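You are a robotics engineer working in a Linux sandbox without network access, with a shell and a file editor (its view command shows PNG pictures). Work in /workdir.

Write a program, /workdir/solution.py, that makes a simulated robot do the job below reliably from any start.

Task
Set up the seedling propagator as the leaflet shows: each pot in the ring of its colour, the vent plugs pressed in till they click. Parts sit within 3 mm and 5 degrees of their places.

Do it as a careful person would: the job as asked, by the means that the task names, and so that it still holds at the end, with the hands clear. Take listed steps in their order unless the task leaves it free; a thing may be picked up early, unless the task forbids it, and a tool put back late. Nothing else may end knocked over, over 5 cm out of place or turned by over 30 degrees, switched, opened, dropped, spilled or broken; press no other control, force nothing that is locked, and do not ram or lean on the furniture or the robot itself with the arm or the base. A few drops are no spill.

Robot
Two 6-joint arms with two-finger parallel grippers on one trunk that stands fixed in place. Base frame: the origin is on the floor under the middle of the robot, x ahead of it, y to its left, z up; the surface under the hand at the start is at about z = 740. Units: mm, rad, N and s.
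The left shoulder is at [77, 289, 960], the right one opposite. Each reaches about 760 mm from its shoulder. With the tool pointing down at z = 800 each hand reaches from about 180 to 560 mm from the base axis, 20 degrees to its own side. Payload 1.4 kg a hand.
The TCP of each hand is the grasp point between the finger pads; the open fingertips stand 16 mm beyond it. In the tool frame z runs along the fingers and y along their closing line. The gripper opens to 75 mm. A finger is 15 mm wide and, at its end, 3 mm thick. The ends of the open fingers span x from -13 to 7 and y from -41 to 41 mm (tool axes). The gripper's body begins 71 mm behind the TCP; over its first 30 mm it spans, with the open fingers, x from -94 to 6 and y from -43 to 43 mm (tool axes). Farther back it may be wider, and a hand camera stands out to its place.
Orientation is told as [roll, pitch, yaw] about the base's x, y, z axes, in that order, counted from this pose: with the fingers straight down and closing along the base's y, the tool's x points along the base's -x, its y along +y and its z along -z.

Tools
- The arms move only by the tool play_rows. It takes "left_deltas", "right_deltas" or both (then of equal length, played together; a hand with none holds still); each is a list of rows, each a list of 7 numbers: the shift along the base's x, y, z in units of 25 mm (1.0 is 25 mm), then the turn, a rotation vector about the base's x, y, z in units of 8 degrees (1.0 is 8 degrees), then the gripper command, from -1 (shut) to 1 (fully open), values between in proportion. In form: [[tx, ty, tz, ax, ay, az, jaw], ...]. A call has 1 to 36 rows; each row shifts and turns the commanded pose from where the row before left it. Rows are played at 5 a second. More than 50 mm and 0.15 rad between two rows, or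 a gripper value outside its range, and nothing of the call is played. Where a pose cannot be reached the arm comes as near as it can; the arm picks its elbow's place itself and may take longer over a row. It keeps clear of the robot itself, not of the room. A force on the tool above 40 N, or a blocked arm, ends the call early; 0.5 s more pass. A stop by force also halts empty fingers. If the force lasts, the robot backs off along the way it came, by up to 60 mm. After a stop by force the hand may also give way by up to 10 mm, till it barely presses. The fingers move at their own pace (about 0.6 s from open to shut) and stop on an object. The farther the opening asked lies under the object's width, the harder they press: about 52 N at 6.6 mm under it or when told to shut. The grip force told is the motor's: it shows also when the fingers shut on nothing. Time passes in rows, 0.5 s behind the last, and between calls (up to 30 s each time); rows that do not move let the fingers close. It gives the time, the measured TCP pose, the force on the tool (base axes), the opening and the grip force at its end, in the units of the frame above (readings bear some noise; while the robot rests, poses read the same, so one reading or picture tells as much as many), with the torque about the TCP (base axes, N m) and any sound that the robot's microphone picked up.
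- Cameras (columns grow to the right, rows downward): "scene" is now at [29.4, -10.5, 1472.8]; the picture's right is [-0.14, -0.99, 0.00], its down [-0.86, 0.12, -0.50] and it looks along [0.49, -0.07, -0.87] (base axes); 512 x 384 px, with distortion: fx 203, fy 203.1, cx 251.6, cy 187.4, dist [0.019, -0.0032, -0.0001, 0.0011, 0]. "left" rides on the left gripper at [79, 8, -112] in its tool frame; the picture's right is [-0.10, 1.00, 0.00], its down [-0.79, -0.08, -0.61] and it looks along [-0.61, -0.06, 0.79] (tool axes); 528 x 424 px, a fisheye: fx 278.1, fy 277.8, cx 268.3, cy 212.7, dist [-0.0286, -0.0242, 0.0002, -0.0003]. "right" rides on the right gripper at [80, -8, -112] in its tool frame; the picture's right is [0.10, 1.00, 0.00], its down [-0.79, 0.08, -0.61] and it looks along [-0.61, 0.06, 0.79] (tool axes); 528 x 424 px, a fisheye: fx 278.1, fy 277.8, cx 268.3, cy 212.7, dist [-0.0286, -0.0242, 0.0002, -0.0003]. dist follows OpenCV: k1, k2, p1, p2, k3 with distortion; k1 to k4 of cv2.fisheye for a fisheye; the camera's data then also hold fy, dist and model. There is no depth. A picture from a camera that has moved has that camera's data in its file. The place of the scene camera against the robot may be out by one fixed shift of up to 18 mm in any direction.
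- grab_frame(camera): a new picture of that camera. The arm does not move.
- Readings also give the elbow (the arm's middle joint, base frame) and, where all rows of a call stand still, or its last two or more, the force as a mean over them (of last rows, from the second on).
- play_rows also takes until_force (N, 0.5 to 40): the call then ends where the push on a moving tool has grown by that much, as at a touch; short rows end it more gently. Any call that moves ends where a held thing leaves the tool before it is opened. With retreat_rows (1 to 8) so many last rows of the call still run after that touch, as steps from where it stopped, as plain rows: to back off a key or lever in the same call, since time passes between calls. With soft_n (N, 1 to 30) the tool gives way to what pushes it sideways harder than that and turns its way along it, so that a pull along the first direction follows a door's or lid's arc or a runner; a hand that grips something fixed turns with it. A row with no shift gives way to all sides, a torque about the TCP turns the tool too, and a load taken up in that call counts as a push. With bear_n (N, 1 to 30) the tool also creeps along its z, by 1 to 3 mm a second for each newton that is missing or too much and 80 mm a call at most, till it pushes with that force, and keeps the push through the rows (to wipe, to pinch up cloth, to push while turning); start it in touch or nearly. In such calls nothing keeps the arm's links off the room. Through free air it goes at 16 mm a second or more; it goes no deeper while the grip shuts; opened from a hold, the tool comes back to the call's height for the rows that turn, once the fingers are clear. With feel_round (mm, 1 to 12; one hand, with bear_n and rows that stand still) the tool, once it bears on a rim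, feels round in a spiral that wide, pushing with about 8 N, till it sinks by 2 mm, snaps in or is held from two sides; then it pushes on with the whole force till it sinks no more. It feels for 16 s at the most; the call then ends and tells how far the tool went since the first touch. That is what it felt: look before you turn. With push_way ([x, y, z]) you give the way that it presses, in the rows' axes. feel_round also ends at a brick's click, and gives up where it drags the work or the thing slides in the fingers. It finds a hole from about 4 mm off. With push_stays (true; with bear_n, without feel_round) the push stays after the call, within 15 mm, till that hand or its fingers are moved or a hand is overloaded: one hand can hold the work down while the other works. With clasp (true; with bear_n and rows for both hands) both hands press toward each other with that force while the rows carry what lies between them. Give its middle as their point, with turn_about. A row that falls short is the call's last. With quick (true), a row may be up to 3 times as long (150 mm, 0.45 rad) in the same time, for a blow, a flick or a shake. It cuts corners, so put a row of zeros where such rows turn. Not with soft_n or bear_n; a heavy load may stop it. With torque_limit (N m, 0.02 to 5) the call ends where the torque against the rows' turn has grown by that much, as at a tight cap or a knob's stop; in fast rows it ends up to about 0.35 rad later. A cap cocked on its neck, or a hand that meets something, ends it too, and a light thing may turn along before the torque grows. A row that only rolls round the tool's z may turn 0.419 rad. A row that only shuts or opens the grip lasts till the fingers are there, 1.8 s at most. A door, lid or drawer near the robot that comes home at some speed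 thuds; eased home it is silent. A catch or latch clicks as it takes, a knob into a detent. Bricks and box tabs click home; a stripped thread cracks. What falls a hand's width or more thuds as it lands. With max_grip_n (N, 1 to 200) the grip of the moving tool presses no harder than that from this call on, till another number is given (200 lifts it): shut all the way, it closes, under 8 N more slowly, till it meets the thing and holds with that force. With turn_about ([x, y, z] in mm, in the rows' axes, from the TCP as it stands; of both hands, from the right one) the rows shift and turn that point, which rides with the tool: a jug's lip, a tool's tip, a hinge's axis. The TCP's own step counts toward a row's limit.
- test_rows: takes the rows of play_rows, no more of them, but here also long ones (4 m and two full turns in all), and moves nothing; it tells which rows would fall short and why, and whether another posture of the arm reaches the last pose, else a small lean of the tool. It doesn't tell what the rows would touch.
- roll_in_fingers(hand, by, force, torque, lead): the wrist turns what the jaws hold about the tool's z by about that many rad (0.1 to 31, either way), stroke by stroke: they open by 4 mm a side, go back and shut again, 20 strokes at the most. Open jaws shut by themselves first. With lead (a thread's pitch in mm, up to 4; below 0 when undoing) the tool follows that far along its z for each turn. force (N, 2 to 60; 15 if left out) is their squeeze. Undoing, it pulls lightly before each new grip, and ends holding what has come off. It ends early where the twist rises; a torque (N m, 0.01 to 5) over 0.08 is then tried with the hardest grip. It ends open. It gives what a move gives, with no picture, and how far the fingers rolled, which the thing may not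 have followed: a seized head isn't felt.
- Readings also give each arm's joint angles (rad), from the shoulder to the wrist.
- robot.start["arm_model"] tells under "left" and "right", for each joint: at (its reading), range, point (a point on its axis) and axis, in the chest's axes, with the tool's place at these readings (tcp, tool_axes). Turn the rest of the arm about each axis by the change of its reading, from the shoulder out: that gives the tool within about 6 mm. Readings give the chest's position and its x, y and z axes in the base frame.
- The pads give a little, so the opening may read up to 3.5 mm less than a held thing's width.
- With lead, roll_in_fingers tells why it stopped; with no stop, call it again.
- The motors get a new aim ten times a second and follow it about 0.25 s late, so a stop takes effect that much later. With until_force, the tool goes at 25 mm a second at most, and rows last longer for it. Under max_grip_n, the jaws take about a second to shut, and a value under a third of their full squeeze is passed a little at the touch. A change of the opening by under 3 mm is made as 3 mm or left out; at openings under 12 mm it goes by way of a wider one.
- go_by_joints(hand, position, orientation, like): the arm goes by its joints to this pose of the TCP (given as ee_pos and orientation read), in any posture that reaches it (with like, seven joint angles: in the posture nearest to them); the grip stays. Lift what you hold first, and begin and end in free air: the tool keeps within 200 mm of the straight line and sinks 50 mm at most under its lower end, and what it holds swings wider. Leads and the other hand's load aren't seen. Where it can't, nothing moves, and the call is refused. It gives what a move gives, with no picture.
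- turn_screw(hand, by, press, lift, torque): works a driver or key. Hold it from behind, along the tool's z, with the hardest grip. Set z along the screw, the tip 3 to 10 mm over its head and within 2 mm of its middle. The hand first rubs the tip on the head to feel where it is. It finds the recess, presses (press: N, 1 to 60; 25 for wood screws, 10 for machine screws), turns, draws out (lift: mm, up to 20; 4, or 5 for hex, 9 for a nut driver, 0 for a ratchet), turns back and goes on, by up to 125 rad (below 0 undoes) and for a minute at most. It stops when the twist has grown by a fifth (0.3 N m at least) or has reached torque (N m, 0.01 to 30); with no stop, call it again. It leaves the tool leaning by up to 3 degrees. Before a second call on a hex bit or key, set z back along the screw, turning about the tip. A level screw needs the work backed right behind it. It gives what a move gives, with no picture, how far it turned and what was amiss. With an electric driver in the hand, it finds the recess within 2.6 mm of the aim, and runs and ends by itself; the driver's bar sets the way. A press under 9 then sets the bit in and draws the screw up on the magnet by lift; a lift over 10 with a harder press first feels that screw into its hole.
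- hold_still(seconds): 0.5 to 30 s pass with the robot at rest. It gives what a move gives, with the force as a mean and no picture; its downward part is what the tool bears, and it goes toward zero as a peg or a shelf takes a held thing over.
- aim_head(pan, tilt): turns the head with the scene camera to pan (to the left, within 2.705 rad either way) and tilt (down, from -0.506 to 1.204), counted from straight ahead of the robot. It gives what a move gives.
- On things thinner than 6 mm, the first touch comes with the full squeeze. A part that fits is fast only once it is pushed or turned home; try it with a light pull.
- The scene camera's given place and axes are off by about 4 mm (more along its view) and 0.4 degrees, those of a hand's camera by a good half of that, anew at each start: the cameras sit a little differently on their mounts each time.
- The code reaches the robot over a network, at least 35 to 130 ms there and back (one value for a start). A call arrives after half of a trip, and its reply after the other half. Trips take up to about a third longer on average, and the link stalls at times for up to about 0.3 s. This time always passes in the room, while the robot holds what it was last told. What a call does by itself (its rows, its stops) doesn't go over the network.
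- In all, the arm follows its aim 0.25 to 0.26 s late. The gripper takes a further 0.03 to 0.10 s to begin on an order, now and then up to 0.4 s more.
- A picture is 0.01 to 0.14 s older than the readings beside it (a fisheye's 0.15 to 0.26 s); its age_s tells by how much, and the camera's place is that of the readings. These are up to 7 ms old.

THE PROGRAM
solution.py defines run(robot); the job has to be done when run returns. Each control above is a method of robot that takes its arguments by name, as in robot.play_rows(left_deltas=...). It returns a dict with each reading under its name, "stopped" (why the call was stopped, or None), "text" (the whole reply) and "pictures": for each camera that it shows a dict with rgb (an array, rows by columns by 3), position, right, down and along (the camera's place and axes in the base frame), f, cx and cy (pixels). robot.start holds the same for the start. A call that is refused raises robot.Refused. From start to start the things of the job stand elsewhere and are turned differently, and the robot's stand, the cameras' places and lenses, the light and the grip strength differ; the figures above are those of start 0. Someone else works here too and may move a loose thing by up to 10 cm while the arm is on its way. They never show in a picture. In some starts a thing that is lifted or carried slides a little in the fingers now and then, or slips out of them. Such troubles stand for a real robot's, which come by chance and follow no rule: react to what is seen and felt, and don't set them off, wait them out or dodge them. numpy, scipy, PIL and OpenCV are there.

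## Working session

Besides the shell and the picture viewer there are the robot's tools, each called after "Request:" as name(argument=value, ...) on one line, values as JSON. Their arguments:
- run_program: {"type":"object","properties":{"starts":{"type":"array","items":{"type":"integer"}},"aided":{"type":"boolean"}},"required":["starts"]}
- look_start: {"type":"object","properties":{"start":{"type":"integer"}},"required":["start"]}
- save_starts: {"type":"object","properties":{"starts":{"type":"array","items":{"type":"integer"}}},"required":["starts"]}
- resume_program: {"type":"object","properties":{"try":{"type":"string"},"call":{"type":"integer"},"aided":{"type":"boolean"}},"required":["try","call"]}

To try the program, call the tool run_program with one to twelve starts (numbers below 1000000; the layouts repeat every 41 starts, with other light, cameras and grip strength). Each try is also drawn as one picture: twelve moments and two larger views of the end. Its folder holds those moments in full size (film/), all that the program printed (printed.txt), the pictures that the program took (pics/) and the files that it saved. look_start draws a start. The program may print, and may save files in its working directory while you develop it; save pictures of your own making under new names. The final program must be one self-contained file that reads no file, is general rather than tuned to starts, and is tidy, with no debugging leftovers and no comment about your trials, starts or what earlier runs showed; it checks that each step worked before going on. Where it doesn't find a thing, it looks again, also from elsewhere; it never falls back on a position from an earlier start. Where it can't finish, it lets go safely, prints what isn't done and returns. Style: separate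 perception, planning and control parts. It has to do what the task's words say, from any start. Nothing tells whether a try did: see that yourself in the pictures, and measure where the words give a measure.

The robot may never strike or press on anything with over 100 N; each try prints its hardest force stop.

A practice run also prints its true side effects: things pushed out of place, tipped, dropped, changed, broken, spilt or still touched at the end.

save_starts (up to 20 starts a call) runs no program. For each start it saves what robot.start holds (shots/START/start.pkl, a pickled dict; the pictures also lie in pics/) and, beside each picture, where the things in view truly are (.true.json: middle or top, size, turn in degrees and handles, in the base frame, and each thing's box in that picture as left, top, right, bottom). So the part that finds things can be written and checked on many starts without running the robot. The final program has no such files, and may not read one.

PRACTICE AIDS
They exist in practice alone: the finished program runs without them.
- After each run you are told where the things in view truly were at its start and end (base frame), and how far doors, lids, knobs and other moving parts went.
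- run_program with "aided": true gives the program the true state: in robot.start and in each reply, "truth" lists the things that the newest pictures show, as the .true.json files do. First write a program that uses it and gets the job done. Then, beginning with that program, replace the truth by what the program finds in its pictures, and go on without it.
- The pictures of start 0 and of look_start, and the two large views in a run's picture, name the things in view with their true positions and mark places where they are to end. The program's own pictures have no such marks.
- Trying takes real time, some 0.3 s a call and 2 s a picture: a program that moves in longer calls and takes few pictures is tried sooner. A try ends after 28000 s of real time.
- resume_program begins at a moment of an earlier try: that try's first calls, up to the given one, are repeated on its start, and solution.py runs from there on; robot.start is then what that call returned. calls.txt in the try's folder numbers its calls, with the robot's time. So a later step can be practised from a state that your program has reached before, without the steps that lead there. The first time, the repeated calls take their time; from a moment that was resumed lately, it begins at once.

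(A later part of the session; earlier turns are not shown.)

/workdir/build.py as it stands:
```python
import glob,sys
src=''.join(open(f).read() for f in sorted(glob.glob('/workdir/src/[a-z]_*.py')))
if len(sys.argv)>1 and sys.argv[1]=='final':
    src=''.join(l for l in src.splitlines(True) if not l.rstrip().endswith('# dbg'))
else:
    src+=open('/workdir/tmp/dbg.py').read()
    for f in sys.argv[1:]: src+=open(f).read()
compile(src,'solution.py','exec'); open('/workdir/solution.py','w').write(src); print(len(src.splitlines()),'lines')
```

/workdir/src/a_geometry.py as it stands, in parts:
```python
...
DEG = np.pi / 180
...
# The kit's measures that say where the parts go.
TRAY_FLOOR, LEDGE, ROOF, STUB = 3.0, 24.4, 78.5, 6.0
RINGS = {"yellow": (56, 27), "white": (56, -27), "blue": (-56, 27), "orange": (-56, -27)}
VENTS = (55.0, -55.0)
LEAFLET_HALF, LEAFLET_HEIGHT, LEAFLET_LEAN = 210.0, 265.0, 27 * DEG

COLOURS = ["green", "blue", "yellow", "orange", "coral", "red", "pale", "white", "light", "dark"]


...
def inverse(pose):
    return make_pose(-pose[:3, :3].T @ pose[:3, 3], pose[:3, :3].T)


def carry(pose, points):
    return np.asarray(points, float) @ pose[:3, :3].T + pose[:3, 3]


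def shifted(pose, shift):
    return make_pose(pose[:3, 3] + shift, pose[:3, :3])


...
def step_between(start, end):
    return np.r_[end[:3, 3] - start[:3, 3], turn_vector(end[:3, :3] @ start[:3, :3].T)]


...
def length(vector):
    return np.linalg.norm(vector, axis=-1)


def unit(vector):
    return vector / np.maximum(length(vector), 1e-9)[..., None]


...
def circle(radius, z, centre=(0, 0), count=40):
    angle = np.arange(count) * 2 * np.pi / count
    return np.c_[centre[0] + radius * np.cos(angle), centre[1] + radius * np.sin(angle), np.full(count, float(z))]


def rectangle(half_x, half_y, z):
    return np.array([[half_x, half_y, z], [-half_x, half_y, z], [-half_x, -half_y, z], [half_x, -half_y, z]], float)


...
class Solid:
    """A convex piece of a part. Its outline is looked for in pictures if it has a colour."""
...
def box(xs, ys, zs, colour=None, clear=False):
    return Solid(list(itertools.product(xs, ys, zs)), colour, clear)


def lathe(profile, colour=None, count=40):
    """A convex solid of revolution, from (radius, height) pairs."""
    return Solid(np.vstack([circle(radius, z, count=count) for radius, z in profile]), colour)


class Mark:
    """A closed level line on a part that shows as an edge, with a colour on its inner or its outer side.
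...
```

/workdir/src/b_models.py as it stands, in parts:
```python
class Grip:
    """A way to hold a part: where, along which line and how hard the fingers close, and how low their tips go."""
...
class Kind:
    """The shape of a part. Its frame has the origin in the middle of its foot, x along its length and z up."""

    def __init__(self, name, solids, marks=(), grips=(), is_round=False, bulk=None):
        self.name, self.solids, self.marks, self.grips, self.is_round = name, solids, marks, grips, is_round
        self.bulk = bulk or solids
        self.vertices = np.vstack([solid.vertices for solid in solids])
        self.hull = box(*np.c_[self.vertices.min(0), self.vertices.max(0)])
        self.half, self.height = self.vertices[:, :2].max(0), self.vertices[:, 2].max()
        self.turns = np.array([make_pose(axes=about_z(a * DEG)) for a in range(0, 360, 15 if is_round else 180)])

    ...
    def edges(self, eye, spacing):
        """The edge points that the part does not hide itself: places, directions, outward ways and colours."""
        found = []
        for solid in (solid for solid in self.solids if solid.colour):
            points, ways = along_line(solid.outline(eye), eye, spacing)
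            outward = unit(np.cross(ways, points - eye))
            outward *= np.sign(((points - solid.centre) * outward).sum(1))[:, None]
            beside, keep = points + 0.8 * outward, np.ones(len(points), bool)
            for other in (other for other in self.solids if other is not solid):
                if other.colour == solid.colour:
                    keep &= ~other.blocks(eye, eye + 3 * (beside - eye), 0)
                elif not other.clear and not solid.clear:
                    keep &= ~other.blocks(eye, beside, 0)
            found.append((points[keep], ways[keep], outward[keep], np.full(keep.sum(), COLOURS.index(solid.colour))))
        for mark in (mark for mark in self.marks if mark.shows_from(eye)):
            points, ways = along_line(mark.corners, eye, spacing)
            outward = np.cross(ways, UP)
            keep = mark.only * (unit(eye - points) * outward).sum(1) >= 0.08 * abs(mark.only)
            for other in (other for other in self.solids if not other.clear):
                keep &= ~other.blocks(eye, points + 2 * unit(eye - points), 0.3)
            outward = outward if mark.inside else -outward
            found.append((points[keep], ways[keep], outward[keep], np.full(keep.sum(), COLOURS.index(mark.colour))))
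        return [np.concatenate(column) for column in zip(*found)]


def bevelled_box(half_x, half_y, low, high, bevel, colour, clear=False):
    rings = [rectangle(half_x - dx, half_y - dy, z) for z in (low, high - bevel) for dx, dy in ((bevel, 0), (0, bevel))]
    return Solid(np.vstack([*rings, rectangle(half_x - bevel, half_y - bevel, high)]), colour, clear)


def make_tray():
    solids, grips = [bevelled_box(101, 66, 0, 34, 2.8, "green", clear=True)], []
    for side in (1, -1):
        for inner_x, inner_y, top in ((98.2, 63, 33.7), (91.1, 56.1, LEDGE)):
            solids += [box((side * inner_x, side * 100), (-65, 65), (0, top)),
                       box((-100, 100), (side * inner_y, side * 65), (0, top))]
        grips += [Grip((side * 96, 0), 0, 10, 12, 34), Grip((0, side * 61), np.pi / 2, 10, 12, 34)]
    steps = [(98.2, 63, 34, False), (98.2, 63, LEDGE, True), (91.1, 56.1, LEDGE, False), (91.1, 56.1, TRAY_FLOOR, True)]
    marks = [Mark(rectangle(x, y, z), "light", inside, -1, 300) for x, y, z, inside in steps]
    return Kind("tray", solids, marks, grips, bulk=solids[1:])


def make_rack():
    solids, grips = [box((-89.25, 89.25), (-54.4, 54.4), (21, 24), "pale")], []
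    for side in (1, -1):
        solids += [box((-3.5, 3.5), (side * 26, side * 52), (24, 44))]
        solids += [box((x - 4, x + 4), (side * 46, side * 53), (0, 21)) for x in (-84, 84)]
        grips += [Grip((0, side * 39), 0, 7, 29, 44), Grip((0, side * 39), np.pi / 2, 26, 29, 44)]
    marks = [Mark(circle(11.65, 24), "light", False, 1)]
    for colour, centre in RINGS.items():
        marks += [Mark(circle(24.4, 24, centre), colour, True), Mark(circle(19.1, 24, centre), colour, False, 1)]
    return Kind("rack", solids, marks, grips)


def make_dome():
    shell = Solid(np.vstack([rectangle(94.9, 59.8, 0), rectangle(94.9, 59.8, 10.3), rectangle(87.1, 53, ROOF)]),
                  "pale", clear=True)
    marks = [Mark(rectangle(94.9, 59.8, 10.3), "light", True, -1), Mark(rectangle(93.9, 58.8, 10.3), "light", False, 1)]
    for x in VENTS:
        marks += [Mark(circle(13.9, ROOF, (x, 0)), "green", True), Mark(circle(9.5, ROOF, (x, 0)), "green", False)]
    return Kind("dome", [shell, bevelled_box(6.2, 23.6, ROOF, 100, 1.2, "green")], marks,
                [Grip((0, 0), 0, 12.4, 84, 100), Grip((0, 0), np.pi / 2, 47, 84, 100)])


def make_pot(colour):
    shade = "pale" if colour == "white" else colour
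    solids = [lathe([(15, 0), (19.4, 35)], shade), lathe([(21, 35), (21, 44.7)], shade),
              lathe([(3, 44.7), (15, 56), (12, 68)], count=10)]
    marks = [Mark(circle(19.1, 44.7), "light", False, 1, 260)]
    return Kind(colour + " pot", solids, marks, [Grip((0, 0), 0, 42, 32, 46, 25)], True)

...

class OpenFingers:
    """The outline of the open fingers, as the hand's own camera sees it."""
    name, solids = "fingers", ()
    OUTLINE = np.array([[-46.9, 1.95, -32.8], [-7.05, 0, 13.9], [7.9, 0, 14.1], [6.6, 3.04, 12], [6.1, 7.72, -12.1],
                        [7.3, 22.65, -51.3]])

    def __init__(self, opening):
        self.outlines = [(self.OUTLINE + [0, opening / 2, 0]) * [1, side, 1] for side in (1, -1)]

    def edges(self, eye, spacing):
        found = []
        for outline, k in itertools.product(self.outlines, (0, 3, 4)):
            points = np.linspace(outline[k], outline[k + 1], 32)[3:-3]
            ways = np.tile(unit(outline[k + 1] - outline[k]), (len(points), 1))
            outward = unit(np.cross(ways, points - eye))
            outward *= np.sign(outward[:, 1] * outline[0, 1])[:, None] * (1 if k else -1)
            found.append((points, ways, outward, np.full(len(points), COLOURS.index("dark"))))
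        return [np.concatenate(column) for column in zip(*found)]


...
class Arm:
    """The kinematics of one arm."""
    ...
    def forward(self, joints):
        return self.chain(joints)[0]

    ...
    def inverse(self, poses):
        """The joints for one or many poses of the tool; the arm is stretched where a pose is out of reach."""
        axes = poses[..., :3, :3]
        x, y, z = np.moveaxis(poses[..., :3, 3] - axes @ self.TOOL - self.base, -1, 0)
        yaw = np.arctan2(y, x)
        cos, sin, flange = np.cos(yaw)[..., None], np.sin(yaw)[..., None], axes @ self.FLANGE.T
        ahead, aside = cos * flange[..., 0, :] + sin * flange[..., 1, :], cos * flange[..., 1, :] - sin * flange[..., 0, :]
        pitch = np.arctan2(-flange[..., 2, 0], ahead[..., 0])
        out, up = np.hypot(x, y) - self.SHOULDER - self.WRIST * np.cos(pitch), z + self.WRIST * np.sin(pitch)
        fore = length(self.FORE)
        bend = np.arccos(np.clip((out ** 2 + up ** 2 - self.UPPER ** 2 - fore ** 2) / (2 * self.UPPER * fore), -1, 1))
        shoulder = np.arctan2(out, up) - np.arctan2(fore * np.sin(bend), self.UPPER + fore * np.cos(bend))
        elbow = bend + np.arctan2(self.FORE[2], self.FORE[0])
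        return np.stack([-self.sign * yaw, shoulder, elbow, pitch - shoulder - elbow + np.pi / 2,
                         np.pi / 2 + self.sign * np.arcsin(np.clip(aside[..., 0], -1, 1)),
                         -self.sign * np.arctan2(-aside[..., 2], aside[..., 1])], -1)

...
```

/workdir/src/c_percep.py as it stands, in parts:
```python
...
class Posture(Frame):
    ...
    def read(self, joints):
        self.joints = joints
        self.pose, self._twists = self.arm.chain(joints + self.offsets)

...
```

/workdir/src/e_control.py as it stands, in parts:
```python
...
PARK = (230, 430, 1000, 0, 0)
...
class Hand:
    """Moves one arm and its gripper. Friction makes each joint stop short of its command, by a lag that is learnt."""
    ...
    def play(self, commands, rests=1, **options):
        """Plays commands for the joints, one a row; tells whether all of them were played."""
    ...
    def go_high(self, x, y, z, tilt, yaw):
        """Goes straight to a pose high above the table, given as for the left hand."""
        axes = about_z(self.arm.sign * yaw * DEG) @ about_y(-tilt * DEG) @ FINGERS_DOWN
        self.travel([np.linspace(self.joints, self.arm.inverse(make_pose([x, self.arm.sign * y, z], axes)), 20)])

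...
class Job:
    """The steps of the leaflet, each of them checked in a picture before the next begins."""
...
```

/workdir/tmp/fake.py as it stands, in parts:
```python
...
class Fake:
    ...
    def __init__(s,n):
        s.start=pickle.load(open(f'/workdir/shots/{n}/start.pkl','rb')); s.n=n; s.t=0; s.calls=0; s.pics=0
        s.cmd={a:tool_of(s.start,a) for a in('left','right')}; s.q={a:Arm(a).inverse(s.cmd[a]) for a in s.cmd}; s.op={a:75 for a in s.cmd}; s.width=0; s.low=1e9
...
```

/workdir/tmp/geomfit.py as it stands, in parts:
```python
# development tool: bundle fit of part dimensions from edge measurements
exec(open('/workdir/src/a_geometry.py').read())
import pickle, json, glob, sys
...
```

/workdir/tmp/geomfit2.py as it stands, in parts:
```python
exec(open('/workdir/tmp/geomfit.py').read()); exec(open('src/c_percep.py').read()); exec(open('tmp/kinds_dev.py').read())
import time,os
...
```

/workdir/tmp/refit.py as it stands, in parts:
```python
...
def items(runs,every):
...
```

View /workdir/tmp/m.png

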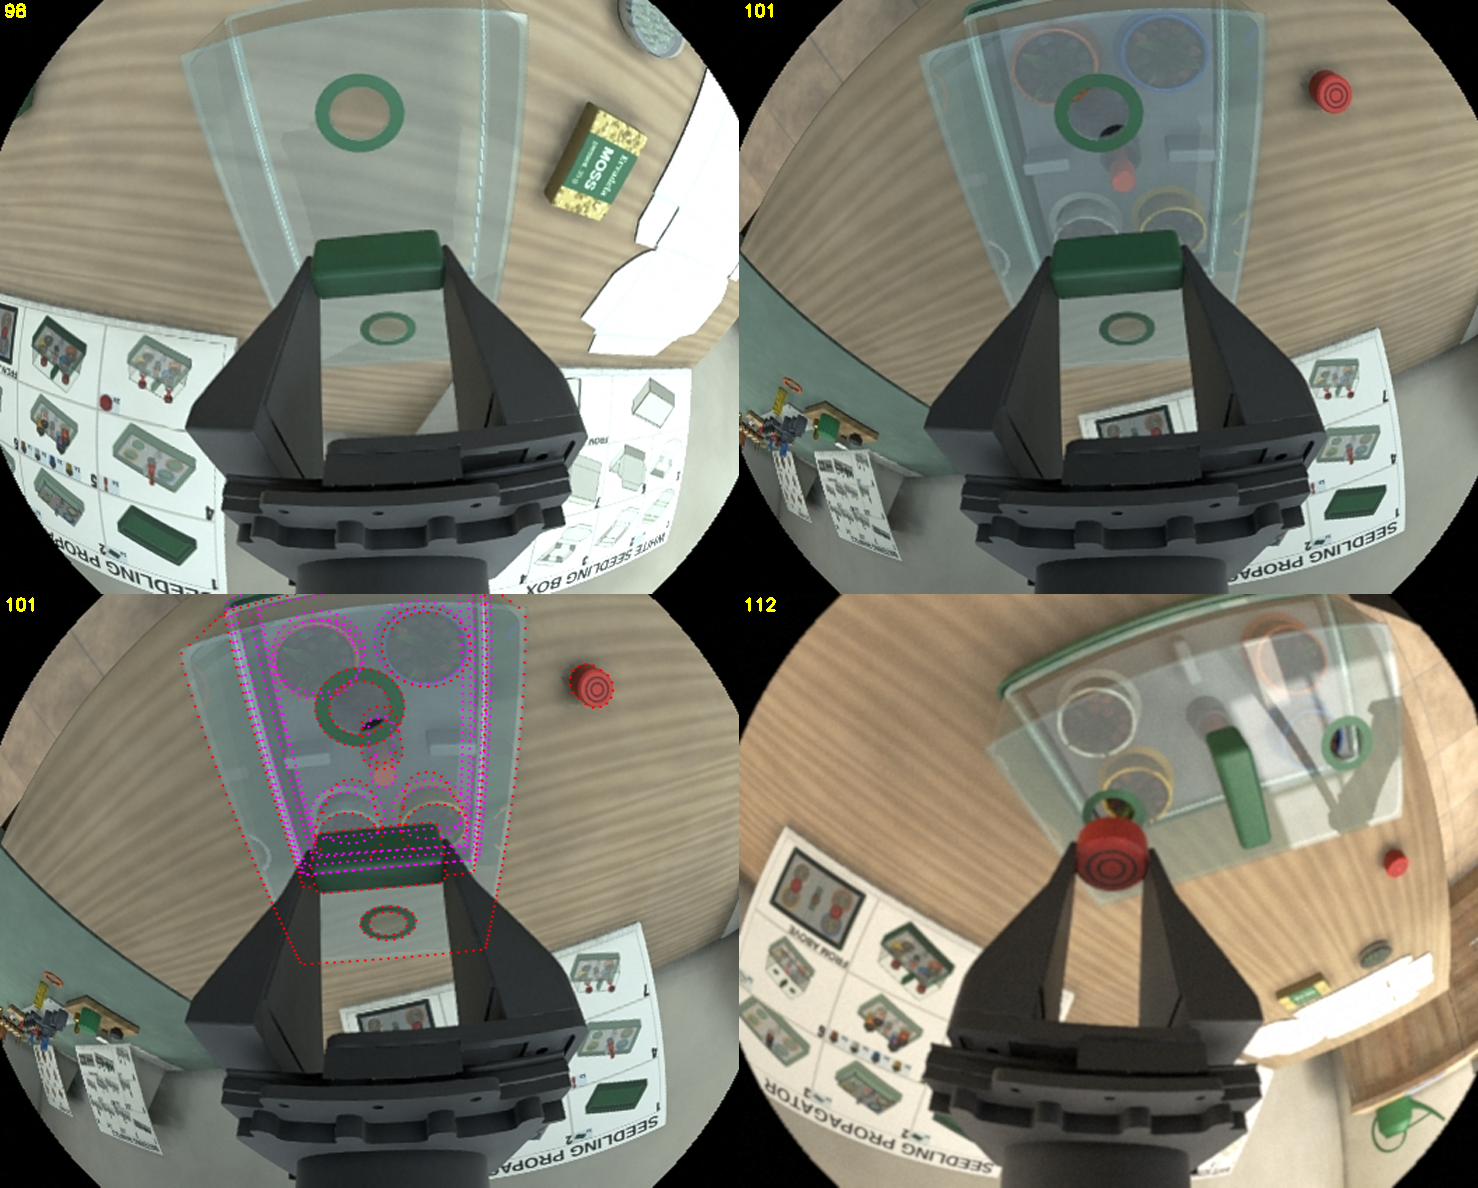

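```bash
cd /workdir && cp -r src tmp/src_v1 && python - <<'E'
import re
def sub(f,a,b,n=1):
    s=open(f).read(); assert s.count(a)>=1,(f,a); open(f,'w').write(s.replace(a,b) if n==0 else s.replace(a,b,n))
A,B,C='src/a_geometry.py','src/b_models.py','src/c_percep.py'
sub(A,"TRAY_FLOOR, LEDGE, ROOF, STUB = 3.0, 24.4, 78.5, 6.0","TRAY_FLOOR, LEDGE, RIM, PLATE, TUBE_FLOOR, ROOF, STUB = 4.0, 26.0, 34.0, 22.0, 4.0, 78.4, 6.0")
sub(A,"VENTS = (55.0, -55.0)","VENTS = (55.2, -55.2)")
sub(A,"LEAFLET_HALF, LEAFLET_HEIGHT, LEAFLET_LEAN = 210.0, 265.0, 27 * DEG\n","LEAFLET_HALF, LEAFLET_HEIGHT, LEAFLET_LEAN = 210.0, 265.0, 27 * DEG\n# The front edge of the deck on which the arms stand.\nDECK_FRONT, DECK_TOP = 161.0, 860.0\n")
sub(B,"def __init__(self, name, solids, marks=(), grips=(), is_round=False, bulk=None):","def __init__(self, name, solids, marks=(), grips=(), is_round=False, bulk=None, veil=None):")
sub(B,"self.bulk = bulk or solids\n","self.bulk, self.veil = bulk or solids, veil\n")
sub(B,"points + 2 * unit(eye - points), 0.3)","points + 3.5 * unit(eye - points), 0.3)")
s=open(B).read()
i,j=s.index("def make_tray"),s.index("class OpenFingers")
s=s[:i]+'''def make_tray():
    solids, grips = [bevelled_box(101, 66, 0, RIM, 1.6, "green", clear=True)], []
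    for side in (1, -1):
        for inner_x, inner_y, top in ((97.8, 63, RIM - 0.3), (91, 55.8, LEDGE)):
            solids += [box((side * inner_x, side * 100), (-65, 65), (0, top)),
                       box((-100, 100), (side * inner_y, side * 65), (0, top))]
        grips += [Grip((side * 96, 0), 0, 10, 12, RIM), Grip((0, side * 61), np.pi / 2, 10, 12, RIM)]
    steps = [(97.8, 63, RIM, False), (97.8, 63, LEDGE, True), (91, 55.8, LEDGE, False), (91, 55.8, TRAY_FLOOR, True)]
    marks = [Mark(rectangle(x, y, z), "light", inside, -1, 300) for x, y, z, inside in steps]
    return Kind("tray", solids, marks, grips, bulk=solids[1:])


def make_rack():
    solids, grips = [box((-89.6, 89.6), (-54.55, 54.55), (PLATE - 1, PLATE), "pale")], []
    for side in (1, -1):
        solids += [box((-3.5, 3.5), (side * 26, side * 52), (PLATE, 44))]
        solids += [box((x - 4, x + 4), (side * 46, side * 53), (0, PLATE - 1)) for x in (-84, 84)]
        grips += [Grip((0, side * 39), 0, 7, 28, 44), Grip((0, side * 39), np.pi / 2, 26, 28, 44)]
    marks = [Mark(circle(11.75, PLATE), "light", False, 1)]
    for colour, centre in RINGS.items():
        marks += [Mark(circle(24.5, PLATE + 0.2, centre), colour, True),
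                  Mark(circle(19.25, PLATE + 0.2, centre), colour, False, 1)]
    return Kind("rack", solids, marks, grips)


def make_dome():
    shell = Solid(np.vstack([rectangle(95.1, 59.6, 0), rectangle(95.1, 59.6, 10.5), rectangle(87.4, 52.8, ROOF + 0.6)]),
                  "pale", clear=True)
    marks = [Mark(rectangle(95.1, 59.6, 10.5), "light", True, -1), Mark(rectangle(93.8, 59.1, 10.5), "light", False, 1)]
    for x in VENTS:
        marks += [Mark(circle(14, ROOF, (x, 0)), "green", True), Mark(circle(9.55, ROOF, (x, 0)), "green", False)]
    return Kind("dome", [shell, bevelled_box(6.5, 23.55, ROOF + 0.6, 100, 1.2, "green")], marks,
                [Grip((0, 0), 0, 13, 84, 100), Grip((0, 0), np.pi / 2, 47, 84, 100)], veil=shell)


def make_pot(colour):
    shade = "pale" if colour == "white" else colour
    solids = [lathe([(15.4, 0), (19.1, 33.6)], shade), lathe([(21, 33.6), (21, 43.3)], shade),
              lathe([(3, 43.3), (15, 56), (12, 68)], count=10)]
    marks = [Mark(circle(18.9, 43.3), "light", False, 1, 260)]
    return Kind(colour + " pot", solids, marks, [Grip((0, 0), 0, 42, 31, 45, 25)], True)


def make_tube():
    solids = [lathe([(9.6, 0), (10.88, 1.2), (10.88, 43.7), (10.55, 44)], "dark")]
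    return Kind("tube", solids, [Mark(circle(7.3, 42.5), "dark", True, -1)], [Grip((0, 0), 0, 22, 30, 44, 30)], True)


def make_float():
    solids = [lathe([(6.4, 0), (6.77, 0.6), (6.77, 30.1), (3.1, 31.1)], "coral"), lathe([(3.1, 31), (3.1, 50)], "coral"),
              lathe([(3.1, 49.5), (5.83, 51.8), (5.83, 65.3), (5.1, 66)], "coral")]
    return Kind("float", solids, [], [Grip((0, 0), 0, 12, 52, 66, 30)], True)


def make_plug():
    solids = [lathe([(13.8, STUB - 0.3), (13.8, 18.5), (12.3, 20)], "red"), lathe([(9, 0), (9, STUB)], count=12)]
    marks = [Mark(circle(9.6, 20), "dark", True, within=210), Mark(circle(7.9, 20), "dark", False, within=210)]
    return Kind("plug", solids, marks, [Grip((0, 0), 0, 28, 10, 20)], True)


def make_deck():
    return Kind("deck", [box((-100, DECK_FRONT), (-455, 455), (DECK_TOP - 20, DECK_TOP))])


'''+s[j:]
s=s.replace('''        bend = np.arccos(np.clip((out ** 2 + up ** 2 - self.UPPER ** 2 - fore ** 2) / (2 * self.UPPER * fore), -1, 1))
''','''        bend = np.arccos(np.clip((out ** 2 + up ** 2 - self.UPPER ** 2 - fore ** 2) / (2 * self.UPPER * fore), -1, 0.989))
''')
open(B,'w').write(s)
E
python - <<'E'
import numpy as np
print(np.arccos(0.989)+np.arctan2(60,245)-0.35)
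E
cd /workdir; cat tmp/plantest.py; cat tmp/fake.py; grep -n "truly, at the" -r runs/012_start11/printed.txt | head -2
```

```text
0.03863127885683293
exec(open('/workdir/tmp/dev.py').read())
K={k.name:k for k in [make_tray(),make_rack(),make_dome(),*map(make_pot,RINGS),make_float(),make_plug(),make_tube()]}
st=pickle.load(open('shots/0/start.pkl','rb'))
def tilt(T): return round(np.degrees(np.arcsin(-T[2,0])))
for s in map(int,sys.argv[1:]):
    t0=time.time(); sc=Scene(); eyes=[Eye(Arm(a),inverse(tool_of(st,a))@cam_of(st['pictures'][a]),sc.belief) for a in('left','right')]
    th={}
    for n,T in truth(s):
        t=Thing(K[n]); sc.attach(t,None,spread(1),T); th[n if n not in th else n+'2']=t
    steps=[(th['rack'],Seat(th['tray'],make_pose([0,0,3]),21)),(th['tube'],Seat(th['rack'],np.eye(4),24)),(th['float'],Seat(th['tube'],np.eye(4),44))]
    steps+=[(th[c+' pot'],Seat(th['rack'],make_pose([*p,0]),24)) for c,p in RINGS.items()]
    steps+=[(th['dome'],Seat(th['tray'],make_pose([0,0,LEDGE]),10))]+[(th[n],Seat(th['dome'],make_pose([x,0,ROOF-STUB]),6)) for n,x in zip(('plug','plug2'),VENTS)]
    rel={th['tray']:np.eye(4)}
    for t,se in steps: rel[t]=rel[se.parent]@se.pose
    P=Planner(sc,eyes,find_leaflets(pickle.load(open(f"shots/{s}/start.pkl","rb"))["pictures"]["scene"])); m=P.tray_move(th['tray'],[(t,rel[t]) for t,_ in steps]); out=f'{s}: tray {th["tray"].pose[:2,3]} {P.totals[0]:.0f}/{P.totals.min():.0f}'
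    if m:
        out+=f' ->{m.eye.arm.side[0]}{tilt(m.hold)} {m.seat.pose[:2,3]},{heading(m.seat.pose)/DEG:.0f} {m.cost:.0f}'; sc.attach(th['tray'],None,spread(1),m.seat.pose)
    for t,se in steps:
        out+=f' |{t.kind.name[:2]} '
        for k in range(3):
            m=P.move(t,se)
            if not np.isfinite(m.cost): out+='FAIL'; break
            out+=f'{m.eye.arm.side[0]}{tilt(m.hold)}({m.cost:.1f})'
            if m.seat is se: break
            sc.attach(t,None,spread(1),m.seat.pose); out+='>'
        sc.attach(t,se.parent,spread(1),se.world)
    print(out,f'{time.time()-t0:.0f}s',flush=True)
# control-flow test: kinematic robot with dead bands, perception stubbed out
import os,sys,pickle
os.makedirs('/tmp/fk',exist_ok=True)
exec(open('/workdir/tmp/dev.py').read()); os.chdir('/tmp/fk'); exec(open('/workdir/tmp/dbg.py').read())
class Fake:
    class Refused(Exception): pass
    def __init__(s,n):
        s.start=pickle.load(open(f'/workdir/shots/{n}/start.pkl','rb')); s.n=n; s.t=0; s.calls=0; s.pics=0
        s.cmd={a:tool_of(s.start,a) for a in('left','right')}; s.q={a:Arm(a).inverse(s.cmd[a]) for a in s.cmd}; s.op={a:75 for a in s.cmd}; s.width=0; s.low=1e9
    def reply(s):
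        r=dict(time=s.t,stopped=None,text='a click' if s.click else '',pictures=s.start['pictures'])
        for a in s.cmd:
            T=Arm(a).forward(s.q[a]); r[a+'_ee_pos']=T[:3,3]; r[a+'_orientation']=Rotation.from_matrix(T[:3,:3]@FINGERS_DOWN).as_euler('xyz'); r[a+'_opening']=s.op[a]; r[a+'_contact_force']=[0,0,0]
        return r
    click=False
    def play_rows(s,left_deltas=None,right_deltas=None,**kw):
        s.calls+=1
        for a,rows in(('left',left_deltas),('right',right_deltas)):
            if rows is None: continue
            assert 1<=len(rows)<=36; A=Arm(a)
            for r in rows:
                r=np.array(r); assert length(r[:3])*25<=50 and length(r[3:6])*8*DEG<=0.15 and -1<=r[6]<=1 and np.isfinite(r).all()
                s.cmd[a]=nudged(s.cmd[a],np.r_[r[:3]*25,r[3:6]*8*DEG]); g=A.inverse(s.cmd[a])
                if A.margin(g)<-0.01: print('LIMIT',g)
                B=np.array([4,18,5,8,9,9])/1000; s.q[a]=np.clip(s.q[a],g-B,g+B); s.t+=0.2
                s.op[a]=(r[6]+1)*37.5 or s.width
        s.t+=0.6; return s.reply()
    def grab_frame(s,camera): s.pics+=1; return s.reply()
    def aim_head(s,**k): return s.reply()
def _obs(self,shot):
    out={}
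    for t in self.things: k=out[t]=Track(t); k.count=100; k.match=k.fill=k.seen=0.9
    return out
def _survey(self,things,shots):
    T=truth(R.n)
    for t in things:
        k=next(i for i,(n,_) in enumerate(T) if n==t.kind.name); self.attach(t,None,spread(1),T.pop(k)[1])
Scene.observe=_obs; Scene.survey=_survey; Scene.calibrate=lambda s,shot:True; View.__init__=(lambda f:lambda s,p,c:f(s,p,c) if isinstance(s,HeadView) else None)(View.__init__)
_take=Job.take
def take(self,hand,thing,move): R.width=move.grip.width; return _take(self,hand,thing,move)
Job.take=take
_press=Job.press
def press(self,*a):
    R.click=True; r=_press(self,*a); R.click=False; return r
Job.press=press
for n in map(int,sys.argv[1:]):
    R=Fake(n); t0=time.time(); run(R); print(n,'sim',round(R.t),'calls',R.calls,'pics',R.pics,'cpu',round(time.time()-t0))
```

```bash
cd /workdir && cat > tmp/creep.py <<'E'
exec(open('/workdir/tmp/dev.py').read())
R=[[] for _ in range(6)]; Mv=[[] for _ in range(6)]
for d in sys.argv[1:]:
    L=pickle.load(open(f'runs/{d}/log.pkl','rb')); last={}
    for e in L:
        if e[0]!='play': continue
        side,c,j,lags,F=e[1:6]
        if side in last:
            c0,j0,l0,F0=last[side]; c1=c[-1] if len(c) else c0
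            if len(c) and len(c)<=2 and length(F)<3 and length(F0)<3:
                for k in range(6):
                    load=c0[k]-j0[k]-l0[:,k].mean()
                    if abs(c1[k]-c0[k])<1e-6: R[k].append((load,j[k]-j0[k]))
                    else:
                        up=c1[k]-j0[k]-l0[0,k]; dn=c1[k]-j0[k]-l0[1,k]; want=up if up>0 else dn
                        Mv[k].append((want,j[k]-j0[k],np.sign(load)==np.sign(want)))
        else: c1=c[-1]
        last[side]=(c1,j,lags,F)
np.set_printoptions(precision=1)
for k in range(6):
    r=np.array(R[k])*1000; s=np.sign(r[:,0]); m=r[:,1]*s
    print('j',k+1,'held n',len(r),'|load|',np.abs(r[:,0]).mean().round(1),'moved toward the load pct',np.percentile(m,[2,10,25,50,75,90,98]))
for k in range(6):
    r=np.array(Mv[k],float); w=r[:,0]*1000; g=r[:,1]*1000*np.sign(w); w=np.abs(w)
    for same in(1,0):
        print('j',k+1,'same' if same else 'rev ',end=' ')
        for a,b in((0,1.5),(1.5,3),(3,6),(6,12),(12,30)):
            q=(w>=a)&(w<b)&(r[:,2]==same)
            if q.sum()>4: print(f'[{a}-{b}] n{q.sum()} err {np.mean(g[q]-w[q]):.1f}±{np.std(g[q]-w[q]):.1f}',end='  ')
        print()
E
python tmp/creep.py 012_start3 012_start24 012_start11
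```

```text
j 1 held n 51 |load| 2.1 moved toward the load pct [-1.6 -0.7 -0.1  0.3  0.8  1.5  3.5]
j 2 held n 194 |load| 13.3 moved toward the load pct [-1.9 -0.8  0.   0.9  2.5  4.1 10. ]
j 3 held n 13 |load| 7.9 moved toward the load pct [-1.4 -0.9  0.2  3.7  8.4 13.2 17.5]
j 4 held n 14 |load| 4.6 moved toward the load pct [-6.6 -0.8  0.   1.3  3.4  7.   8.3]
j 5 held n 47 |load| 4.1 moved toward the load pct [-1.5 -1.2 -0.4  0.2  1.2  2.2  3.1]
j 6 held n 54 |load| 4.9 moved toward the load pct [-1.2 -0.7 -0.1  0.6  1.5  2.6  4.2]
j 1 same [0-1.5] n39 err -0.2±1.0  [1.5-3] n50 err -0.6±1.2  [3-6] n32 err -1.7±1.8  
j 1 rev  [0-1.5] n56 err 1.2±1.4  [1.5-3] n30 err 1.1±1.5  [3-6] n6 err 1.3±1.1  
j 2 same [6-12] n15 err -4.3±4.1  [12-30] n22 err -2.8±5.0  
j 2 rev  [6-12] n22 err -3.5±3.5  [12-30] n9 err -0.7±4.4  
j 3 same [0-1.5] n11 err 2.2±3.9  [1.5-3] n13 err 0.6±5.4  [3-6] n27 err -0.8±3.8  [6-12] n53 err -3.6±6.4  [12-30] n53 err -5.2±8.2  
j 3 rev  [0-1.5] n14 err -0.6±6.3  [1.5-3] n15 err 1.9±4.7  [3-6] n15 err 1.7±4.3  [6-12] n22 err 0.7±7.5  [12-30] n24 err -3.1±8.2  
j 4 same [0-1.5] n10 err 1.5±5.0  [1.5-3] n12 err 1.4±3.5  [3-6] n28 err 0.4±4.7  [6-12] n53 err -3.1±4.7  [12-30] n38 err -1.8±6.4  
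j 4 rev  [0-1.5] n11 err 2.9±5.1  [1.5-3] n20 err 2.2±6.1  [3-6] n26 err 1.3±4.6  [6-12] n22 err 1.3±4.7  [12-30] n11 err -3.2±8.8  
j 5 same [0-1.5] n32 err -0.2±1.6  [1.5-3] n33 err -1.2±1.7  [3-6] n35 err -1.9±2.2  [6-12] n13 err -4.5±3.3  
j 5 rev  [0-1.5] n43 err 1.4±2.3  [1.5-3] n34 err 1.0±1.9  [3-6] n23 err 0.7±2.1  
j 6 same [0-1.5] n39 err -0.3±1.3  [1.5-3] n40 err -0.9±2.0  [3-6] n19 err -1.5±2.7  [6-12] n5 err -2.7±2.9  
j 6 rev  [0-1.5] n59 err 0.8±2.0  [1.5-3] n38 err 0.6±1.8  [3-6] n13 err 0.3±1.6  
```

```bash
cd /workdir && cp tmp/src_v1/a_geometry.py /tmp/a.py && cat > tmp/exp3.py <<'E'

def run(robot):
    job = Job(robot); out = []; rng = np.random.default_rng(2)
    for hand in job.hands: hand.go_high(*PARK)
    for hand, pose in ((job.hands[0], (380, 30, 900, 10, -30)), (job.hands[1], (520, 60, 900, 25, 10))):
        hand.go_high(*pose); base = hand.arm.forward(hand.command); A = hand.arm
        side = np.array([1, 0, 0, 0, 1, 1]) * 0.0
        def at(z, lat): return A.inverse(shifted(base, np.r_[lat, z]))
        wig = np.array([0.012, 0, 0, 0, 0.022, 0.022]); dith = np.array([0.012, 0.04, 0.02, 0.022, 0.022, 0.022])
        modes = {
         'slow': lambda l: [at(10, l), at(22, l), at(22, l)] + [at(z, l) for z in np.arange(20, -0.1, -2)],
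         'mid': lambda l: [at(10, l), at(22, l), at(22, l)] + [at(z, l) for z in np.arange(20, -0.1, -5)],
         'fast': lambda l: [at(10, l), at(22, l), at(22, l)] + [at(z, l) for z in (11, 0)],
         'midwig': lambda l: [at(10, l) - wig / 2, at(22, l) - wig, at(22, l) - wig] + [at(z, l) - wig * z / 22 for z in np.arange(20, -0.1, -5)],
         'dither': lambda l: [at(0, l) + dith * a * s for a in np.linspace(1, 0.15, 7) for s in (1, -1)] + [at(0, l)],
         'dither2': lambda l: [at(0, l) + dith * a * s for a in np.linspace(0.9, 0.2, 7) for s in (1, 1, -1, -1)] + [at(0, l)],
         'direct': lambda l: [at(0, l)]}
        for name, f in modes.items():
            for k in range(14):
                lat = rng.normal(0, 1.5, 2); hand.play(f(lat)); j1 = hand.joints; c1 = hand.command
                hand.play([], rests=1); j2 = hand.joints
                out.append((hand.side, name, c1, j1, j2))
        hand.go_high(*PARK)
    pickle.dump(out, open('rep.pkl', 'wb'))
E
python build.py tmp/exp3.py
```

```text
1554 lines
```

Request:
run_program(starts=[24], aided=true)

```text
start 24: the program ran to its end; ended at 822 s after 398 calls; force stops 0; side effects: none; picture: runs/015_start24/film.png
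truly, at the start (base frame, mm): green water tray middle [346.0, -62.0, 757.0], turned 159.0 degrees; grey pot rack middle [555.0, -346.0, 762.0], turned -122.0 degrees; clear dome middle [497.0, 226.0, 790.0], turned -163.0 degrees; orange seedling pot middle [334.0, -440.0, 774.0], turned -66.0 degrees; white seedling pot middle [329.0, -337.0, 773.0], turned -73.0 degrees; blue seedling pot middle [535.0, -123.0, 774.0], turned 53.0 degrees; yellow seedling pot middle [558.0, -23.0, 773.0], turned 80.0 degrees; black gauge tube middle [450.0, 98.0, 762.0], turned 25.0 degrees; orange float middle [306.0, 120.0, 773.0], turned 105.0 degrees; red vent plug middle [278.0, 190.0, 750.0], turned -66.0 degrees; red vent plug middle [368.0, 83.0, 750.0], turned 43.0 degrees; sealed seedling dish middle [345.0, 370.0, 748.0], turned 90.0 degrees; moss brick middle [465.0, 370.0, 748.0], turned -2.0 degrees; white seedling box right front ear middle [317.0, 463.0, 741.0], turned to -0.0 degrees (shut 90.0, open 0.0); white seedling box right side middle [406.0, 463.0, 741.0], turned to 0.0 degrees (shut 90.0, open 0.0); white seedling box right back ear middle [493.0, 463.0, 741.0], turned to 0.0 degrees (shut 90.0, open 0.0)
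truly, at the end (base frame, mm): green water tray middle [346.0, -62.0, 757.0], turned 159.0 degrees; grey pot rack middle [555.0, -346.0, 762.0], turned -122.0 degrees; clear dome middle [497.0, 226.0, 790.0], turned -163.0 degrees; orange seedling pot middle [334.0, -440.0, 774.0], turned -66.0 degrees; white seedling pot middle [329.0, -337.0, 773.0], turned -73.0 degrees; blue seedling pot middle [535.0, -123.0, 774.0], turned 53.0 degrees; yellow seedling pot middle [558.0, -23.0, 773.0], turned 80.0 degrees; black gauge tube middle [450.0, 98.0, 762.0], turned 25.0 degrees; orange float middle [306.0, 120.0, 773.0], turned 105.0 degrees; red vent plug middle [278.0, 190.0, 750.0], turned -66.0 degrees; red vent plug middle [368.0, 83.0, 750.0], turned 43.0 degrees; white seedling box right front ear middle [317.0, 463.0, 741.0], turned to -0.0 degrees (shut 90.0, open 0.0); sealed seedling dish middle [345.0, 370.0, 748.0], turned 90.0 degrees; white seedling box inner wall middle [272.0, 570.0, 741.0], turned to 0.0 degrees (shut 90.0, open 0.0); white seedling box wall top middle [295.0, 570.0, 741.0], turned to -0.0 degrees (shut 90.0, open 0.0); white seedling box front wall middle [319.0, 570.0, 741.0], turned to -0.0 degrees (shut 90.0, open 0.0)
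truly, parts that move: white seedling box right front ear turns from 90 (shut) to 0 (open) degrees: -0 at the start, -0 to -0 on the way, -0 at the end; white seedling box right side turns from 90 (shut) to 0 (open) degrees: 0 at the start, 0 to 0 on the way, 0 at the end; white seedling box right back ear turns from 90 (shut) to 0 (open) degrees: 0 at the start, 0 to 0 on the way, 0 at the end; white seedling box inner wall turns from 90 (shut) to 0 (open) degrees: 0 at the start, 0 to 0 on the way, 0 at the end; white seedling box wall top turns from 90 (shut) to 0 (open) degrees: -0 at the start, -0 to -0 on the way, -0 at the end; white seedling box front wall turns from 90 (shut) to 0 (open) degrees: -0 at the start, -0 to -0 on the way, -0 at the end
```

```bash
cd /workdir && cat > tmp/rep.py <<'E'
exec(open('/workdir/tmp/dev.py').read())
P=pickle.load(open(f'runs/{sys.argv[1]}/rep.pkl','rb')); np.set_printoptions(precision=1)
for key in dict.fromkeys((p[0],p[1]) for p in P):
    Q=[p for p in P if p[:2]==key][1:]; A=Arm(key[0])
    lag=np.array([p[2]-p[3] for p in Q])*1000; foot=lambda j: carry(A.forward(j),[0,0,55])
    e=np.array([foot(p[3])-foot(p[2]) for p in Q]); later=np.array([foot(p[4])-foot(p[3]) for p in Q])
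    print(f'{key[0]:5} {key[1]:8} lag',lag.mean(0),'sd',lag.std(0),'xyz sd',e.std(0).round(2).tolist(),'later',np.abs(later).mean(0).round(2).tolist())
E
python tmp/rep.py 015_start24
```

```text
left  slow     lag [ -0.5   3.1  11.1 -12.3   4.    3.3] sd [1.5 4.3 2.8 2.3 0.7 2.6] xyz sd [0.61, 0.66, 1.93] later [0.04, 0.05, 0.08]
left  mid      lag [ -1.5  -4.5  12.3 -12.4   3.    0.2] sd [1.6 4.7 3.4 1.8 0.9 2.8] xyz sd [0.66, 0.79, 1.95] later [0.04, 0.09, 0.07]
left  fast     lag [ -1.    1.6  10.9 -11.8   2.8   1.4] sd [1.9 5.  3.3 2.3 0.7 3.2] xyz sd [1.01, 0.77, 2.32] later [0.12, 0.12, 0.14]
left  midwig   lag [  6.1   1.6  12.7 -12.2  10.1  10.7] sd [2.1 4.8 5.4 3.5 2.9 2.7] xyz sd [1.24, 0.69, 2.46] later [0.06, 0.04, 0.08]
left  dither   lag [ 3.9 -5.1  7.  -6.6  0.6  6.8] sd [0.8 3.3 4.7 3.3 0.9 1.8] xyz sd [0.81, 0.64, 0.55] later [0.03, 0.05, 0.04]
left  dither2  lag [ 2.  -8.  11.6 -9.9 -1.   4.6] sd [1.2 1.4 3.  2.8 1.4 1.6] xyz sd [1.01, 0.65, 0.87] later [0.05, 0.05, 0.03]
left  direct   lag [ 2.9 -4.1 10.8 -7.9 -3.2  7. ] sd [1.7 6.4 7.3 4.  0.5 2.9] xyz sd [0.96, 0.97, 1.35] later [0.05, 0.07, 0.02]
right slow     lag [ -0.   -1.6  10.9 -10.3   5.1   3. ] sd [1.9 7.6 3.7 2.3 1.5 3. ] xyz sd [0.76, 0.82, 3.52] later [0.07, 0.07, 0.06]
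right mid      lag [-2.2 -4.   6.1 -7.4  3.7 -1.3] sd [1.4 8.8 4.3 2.2 1.2 2.7] xyz sd [1.16, 0.92, 4.55] later [0.03, 0.02, 0.05]
right fast     lag [ -2.6  -9.6   9.5 -10.3   2.2  -3.3] sd [1.3 8.7 6.8 4.4 1.1 2.1] xyz sd [1.19, 0.79, 4.71] later [0.06, 0.08, 0.07]
right midwig   lag [  5.3 -10.3  11.7 -10.3   8.    9.8] sd [1.4 7.6 5.5 3.8 1.9 2. ] xyz sd [1.01, 0.63, 4.31] later [0.07, 0.03, 0.07]
right dither   lag [ 5.7 -3.8  7.7 -7.2  1.5  6.4] sd [1.1 3.5 8.4 4.8 1.5 2.1] xyz sd [1.2, 1.02, 1.79] later [0.08, 0.09, 0.08]
right dither2  lag [  6.4 -10.   13.7  -8.8   1.7   4.5] sd [1.8 3.8 5.9 4.3 1.7 2. ] xyz sd [1.15, 1.04, 2.25] later [0.15, 0.15, 0.11]
right direct   lag [  8.8 -14.5  29.  -16.5   2.4   4.2] sd [1.1 9.2 9.6 4.8 0.7 2. ] xyz sd [1.45, 0.75, 3.49] later [0.07, 0.04, 0.06]
```

```bash
cd /workdir && cat > /tmp/q.py <<'E'
exec(open('/workdir/tmp/dev.py').read())
P=pickle.load(open('runs/015_start24/rep.pkl','rb')); np.set_printoptions(precision=1)
A=Arm('right')
for m in ('mid','dither2','direct'):
  print(m)
  for p in [p for p in P if p[0]=='right' and p[1]==m]:
    s=step_between(A.forward(p[3]),A.forward(p[2])); print((p[2]-p[3])*1000, s[:3], s[3:]*1000)
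E
python /tmp/q.py
```

```text
mid
[ 0.4 -2.2 10.3 -8.2  5.6  2.8] [ 0.1 -0.7 -1.5] [-3.3 -3.  -4. ]
[ -3.1 -14.3   2.1  -6.2   2.3  -2.5] [ 2.6 -0.9  6.8] [  6.2 -16.8  -1.6]
[-1.9  3.6  0.7 -5.6  4.1 -1.4] [ 1.6 -1.1 -1.7] [-3.3 -2.9 -2. ]
[ 0.5  6.6  3.4 -4.8  5.5  4.3] [ 0.3 -0.4 -4. ] [-5.3  1.5 -5.3]
[-3.   0.9  3.6 -3.8  3.3 -1.9] [ 1.  -2.  -1.3] [-3.9 -0.8 -2.4]
[ -1.6 -19.    9.8  -9.9   4.7   0.5] [ 1.9 -0.7  7.1] [  5.9 -18.8  -3.6]
[ -1.6 -14.    6.9  -9.3   4.8   0.3] [ 2.1 -0.7  5.4] [  4.4 -16.5  -3.4]
[ -3.7  -9.7  14.1 -11.1   2.2  -4.5] [ 1.  -2.2  1.2] [-0.3 -6.5 -0.3]
[-1.2 -6.2  6.1 -9.2  5.5  1.6] [ 1.7 -0.7  1.8] [  0.8 -10.8  -4.5]
[-2.2  3.1 11.1 -8.8  4.3 -1.6] [ 0.2 -2.1 -4.4] [-6.9  2.8 -2.2]
[-5.1  1.3 12.7 -9.1  2.  -6.2] [ 0.6 -3.4 -4. ] [-6.7  3.8 -0.2]
[ -3.6 -14.2   1.9  -5.4   3.1  -4.6] [ 2.7 -1.4  6.8] [  4.4 -16.5  -0.4]
[-0.8  5.   3.8 -7.4  4.1  0.3] [ 1.  -0.7 -3.2] [-3.9 -0.8 -2.4]
[-1.9  5.   3.7 -6.1  2.5 -0.4] [ 0.9 -1.2 -3.3] [-3.5  1.1 -2.4]
dither2
[ 6.9 -4.4  4.4  1.   3.6  5.4] [-2.2  2.4  0.9] [-1.2 -1.3  0.8]
[  5.2 -12.6  13.9 -13.7   1.7   1.2] [-0.4  2.6  2.8] [  5.2 -11.6   3.6]
[ 3.5 -9.7 18.5 -8.8  2.5  2.1] [-2.   0.6 -0.2] [-1.2 -1.3  0.8]
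[  6.4 -13.3   8.3  -6.4  -0.5   3.4] [-1.2  3.4  4.4] [ 7.4 -9.9  3.5]
[  4.9 -10.3   4.1  -0.9   1.7   5. ] [-1.1  2.2  4. ] [ 4.2 -7.3 -0.2]
[  3.3 -11.8  12.8 -10.5   1.9   3.8] [-0.4  1.6  2.6] [ 4.7 -9.5 -0.8]
[  8.7  -2.2  11.9 -10.7   4.5   8.3] [-1.8  3.7 -1.9] [ 0.2 -3.6 -0.3]
[  8.2  -6.1  12.1 -10.8  -0.3   5. ] [-1.9  4.1 -0.1] [ 4.7 -4.4  3.8]
[  9.4  -7.3  21.2 -12.8   3.8   5.8] [-3.2  3.3 -2. ] [-1.2 -1.3  2.8]
[ 6.8 -6.7 16.1 -5.9  0.2  7.7] [-3.2  2.5 -1.2] [ 1.3  2.3 -0.3]
[  7.7 -11.5  10.9 -11.7   1.5   5.3] [-0.8  4.1  3.1] [  7.  -11.9   2.5]
[  7.4 -15.5  15.7  -7.5   4.6   5.4] [-2.1  2.5  3.5] [ 2.  -9.   0.9]
[ 5.5 -7.4  5.7 -0.2 -0.   3.3] [-2.   2.3  2. ] [ 2.4 -1.9  2.5]
[  6.8 -15.7  26.8 -14.1   0.3   2.4] [-3.3  2.2  0.5] [ 2.2 -2.9  4.5]
direct
[ 10.5  -6.2  26.1 -13.9   3.3   8.2] [-4.3  3.6 -4. ] [-2.3  3.   2. ]
[ 11.6 -16.9  42.1 -18.9   3.7   9.2] [-6.2  3.1 -3.2] [-2.3  3.   2. ]
[  8.6 -38.6  41.9 -27.9   2.5   3.8] [-2.5  3.3  8. ] [ 11.6 -22.9   4.3]
[  9.4 -16.6  20.7 -15.6   2.7   4.3] [-2.1  4.1  2.9] [  5.2 -11.6   4.6]
[  7.5 -18.9  26.8 -17.5   1.8   1.2] [-2.4  2.8  2.3] [ 3.8 -9.3  5.8]
[  9.4 -14.9  21.5 -15.1   3.1   5.1] [-2.4  3.9  1.8] [ 3.8 -9.3  3.8]
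[ 8.9 -4.4 16.6 -9.2  3.   3.2] [-3.1  3.1 -2.3] [-2.6  1.   5. ]
[  8.  -14.5  35.4 -17.9   1.3   2.4] [-4.5  2.1 -2.5] [-1.6  1.8  5.4]
[  8.8 -17.4  37.  -19.2   2.9   3.3] [-4.5  2.3 -1.4] [-1.2 -1.3  4.8]
[  7.3 -13.9  29.7 -16.8   1.2   2.5] [-3.4  2.3 -1.1] [ 0.6 -1.6  4.7]
[ 10.3 -17.1  34.9 -17.7   2.5   6.4] [-4.7  3.2 -1. ] [ 0.6 -1.6  3.7]
[ 8.4  0.9 13.1 -9.4  1.6  3.1] [-2.6  3.4 -3.9] [-2.3  3.   5. ]
[  8.4 -12.9  37.8 -19.1   3.1   5.3] [-4.7  2.  -3.9] [-3.2  3.1  2.6]
[  8.3  -3.4  19.1 -10.6   2.3   5. ] [-3.3  2.9 -3.5] [-2.3  3.   3. ]
```

```bash
cd /workdir && cat > tmp/lagfit.py <<'E'
exec(open('/workdir/tmp/dev.py').read())
import itertools
SEQ=[]
for d in sys.argv[1:]:
    L=pickle.load(open(f'runs/{d}/log.pkl','rb'))
    for side in('left','right'):
        seq=[]; c0=j0=None
        for e in L:
            if e[0]!='play' or e[1]!=side: continue
            c,j,_,F=e[2:6]
            if len(c) and c0 is not None:
                cs=np.vstack([c0,c]); d_=np.diff(cs,axis=0); ways=np.zeros(6)
                for r in d_: ways=np.where(np.abs(r)>0.0003,np.sign(r),ways)
                if np.abs(c[-1]-j).max()<0.09 and length(F)<3: seq.append((ways,c[-1]-j,j-j0,len(c)))
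            if len(c): c0=c[-1]
            j0=j
        SEQ.append(seq)
def ev(k,g1,g2,gb,B):
    E=[]
    for seq in SEQ:
        m,h=0,B
        for ways,lag,dj,n in seq:
            w=ways[k]
            if w==0: continue
            e=lag[k]-m-w*h
            if n<=3: E.append(e)
            m+=(gb if n>3 else g1)*e; h+=g2*e*w
    return np.sqrt(np.mean(np.square(E)))*1000
for k in range(6):
    res=sorted((ev(k,g1,g2,gb,B),g1,g2,gb,B) for g1 in(0.1,0.25,0.4,0.6) for g2 in(0,0.05,0.15,0.3) for gb in(0.2,0.5,0.8) for B in np.array([0.4,0.6,0.8,1,1.2])*Hand.BAND[k])
    print(k+1,'now',round(ev(k,0.4,0.4,0.4,Hand.BAND[k]),2),'best',np.round(res[0],4).tolist(),'common',round(min(ev(k,0.3,0.05,0.5,B) for B in np.array([0.4,0.6,0.8,1,1.2])*Hand.BAND[k]),2))
E
python tmp/lagfit.py 012_start3 012_start24 012_start11
```

```text
1 now 1.69 best [1.6629, 0.4, 0.3, 0.5, 0.002] common 1.75
2 now 5.64 best [5.3177, 0.1, 0.05, 0.2, 0.0204] common 5.33
3 now 7.16 best [6.079, 0.1, 0.0, 0.2, 0.0084] common 6.36
4 now 5.9 best [5.1947, 0.25, 0.0, 0.2, 0.0056] common 5.43
5 now 2.64 best [2.5968, 0.6, 0.3, 0.5, 0.0036] common 2.74
6 now 2.29 best [2.2193, 0.25, 0.05, 0.5, 0.0036] common 2.22
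```

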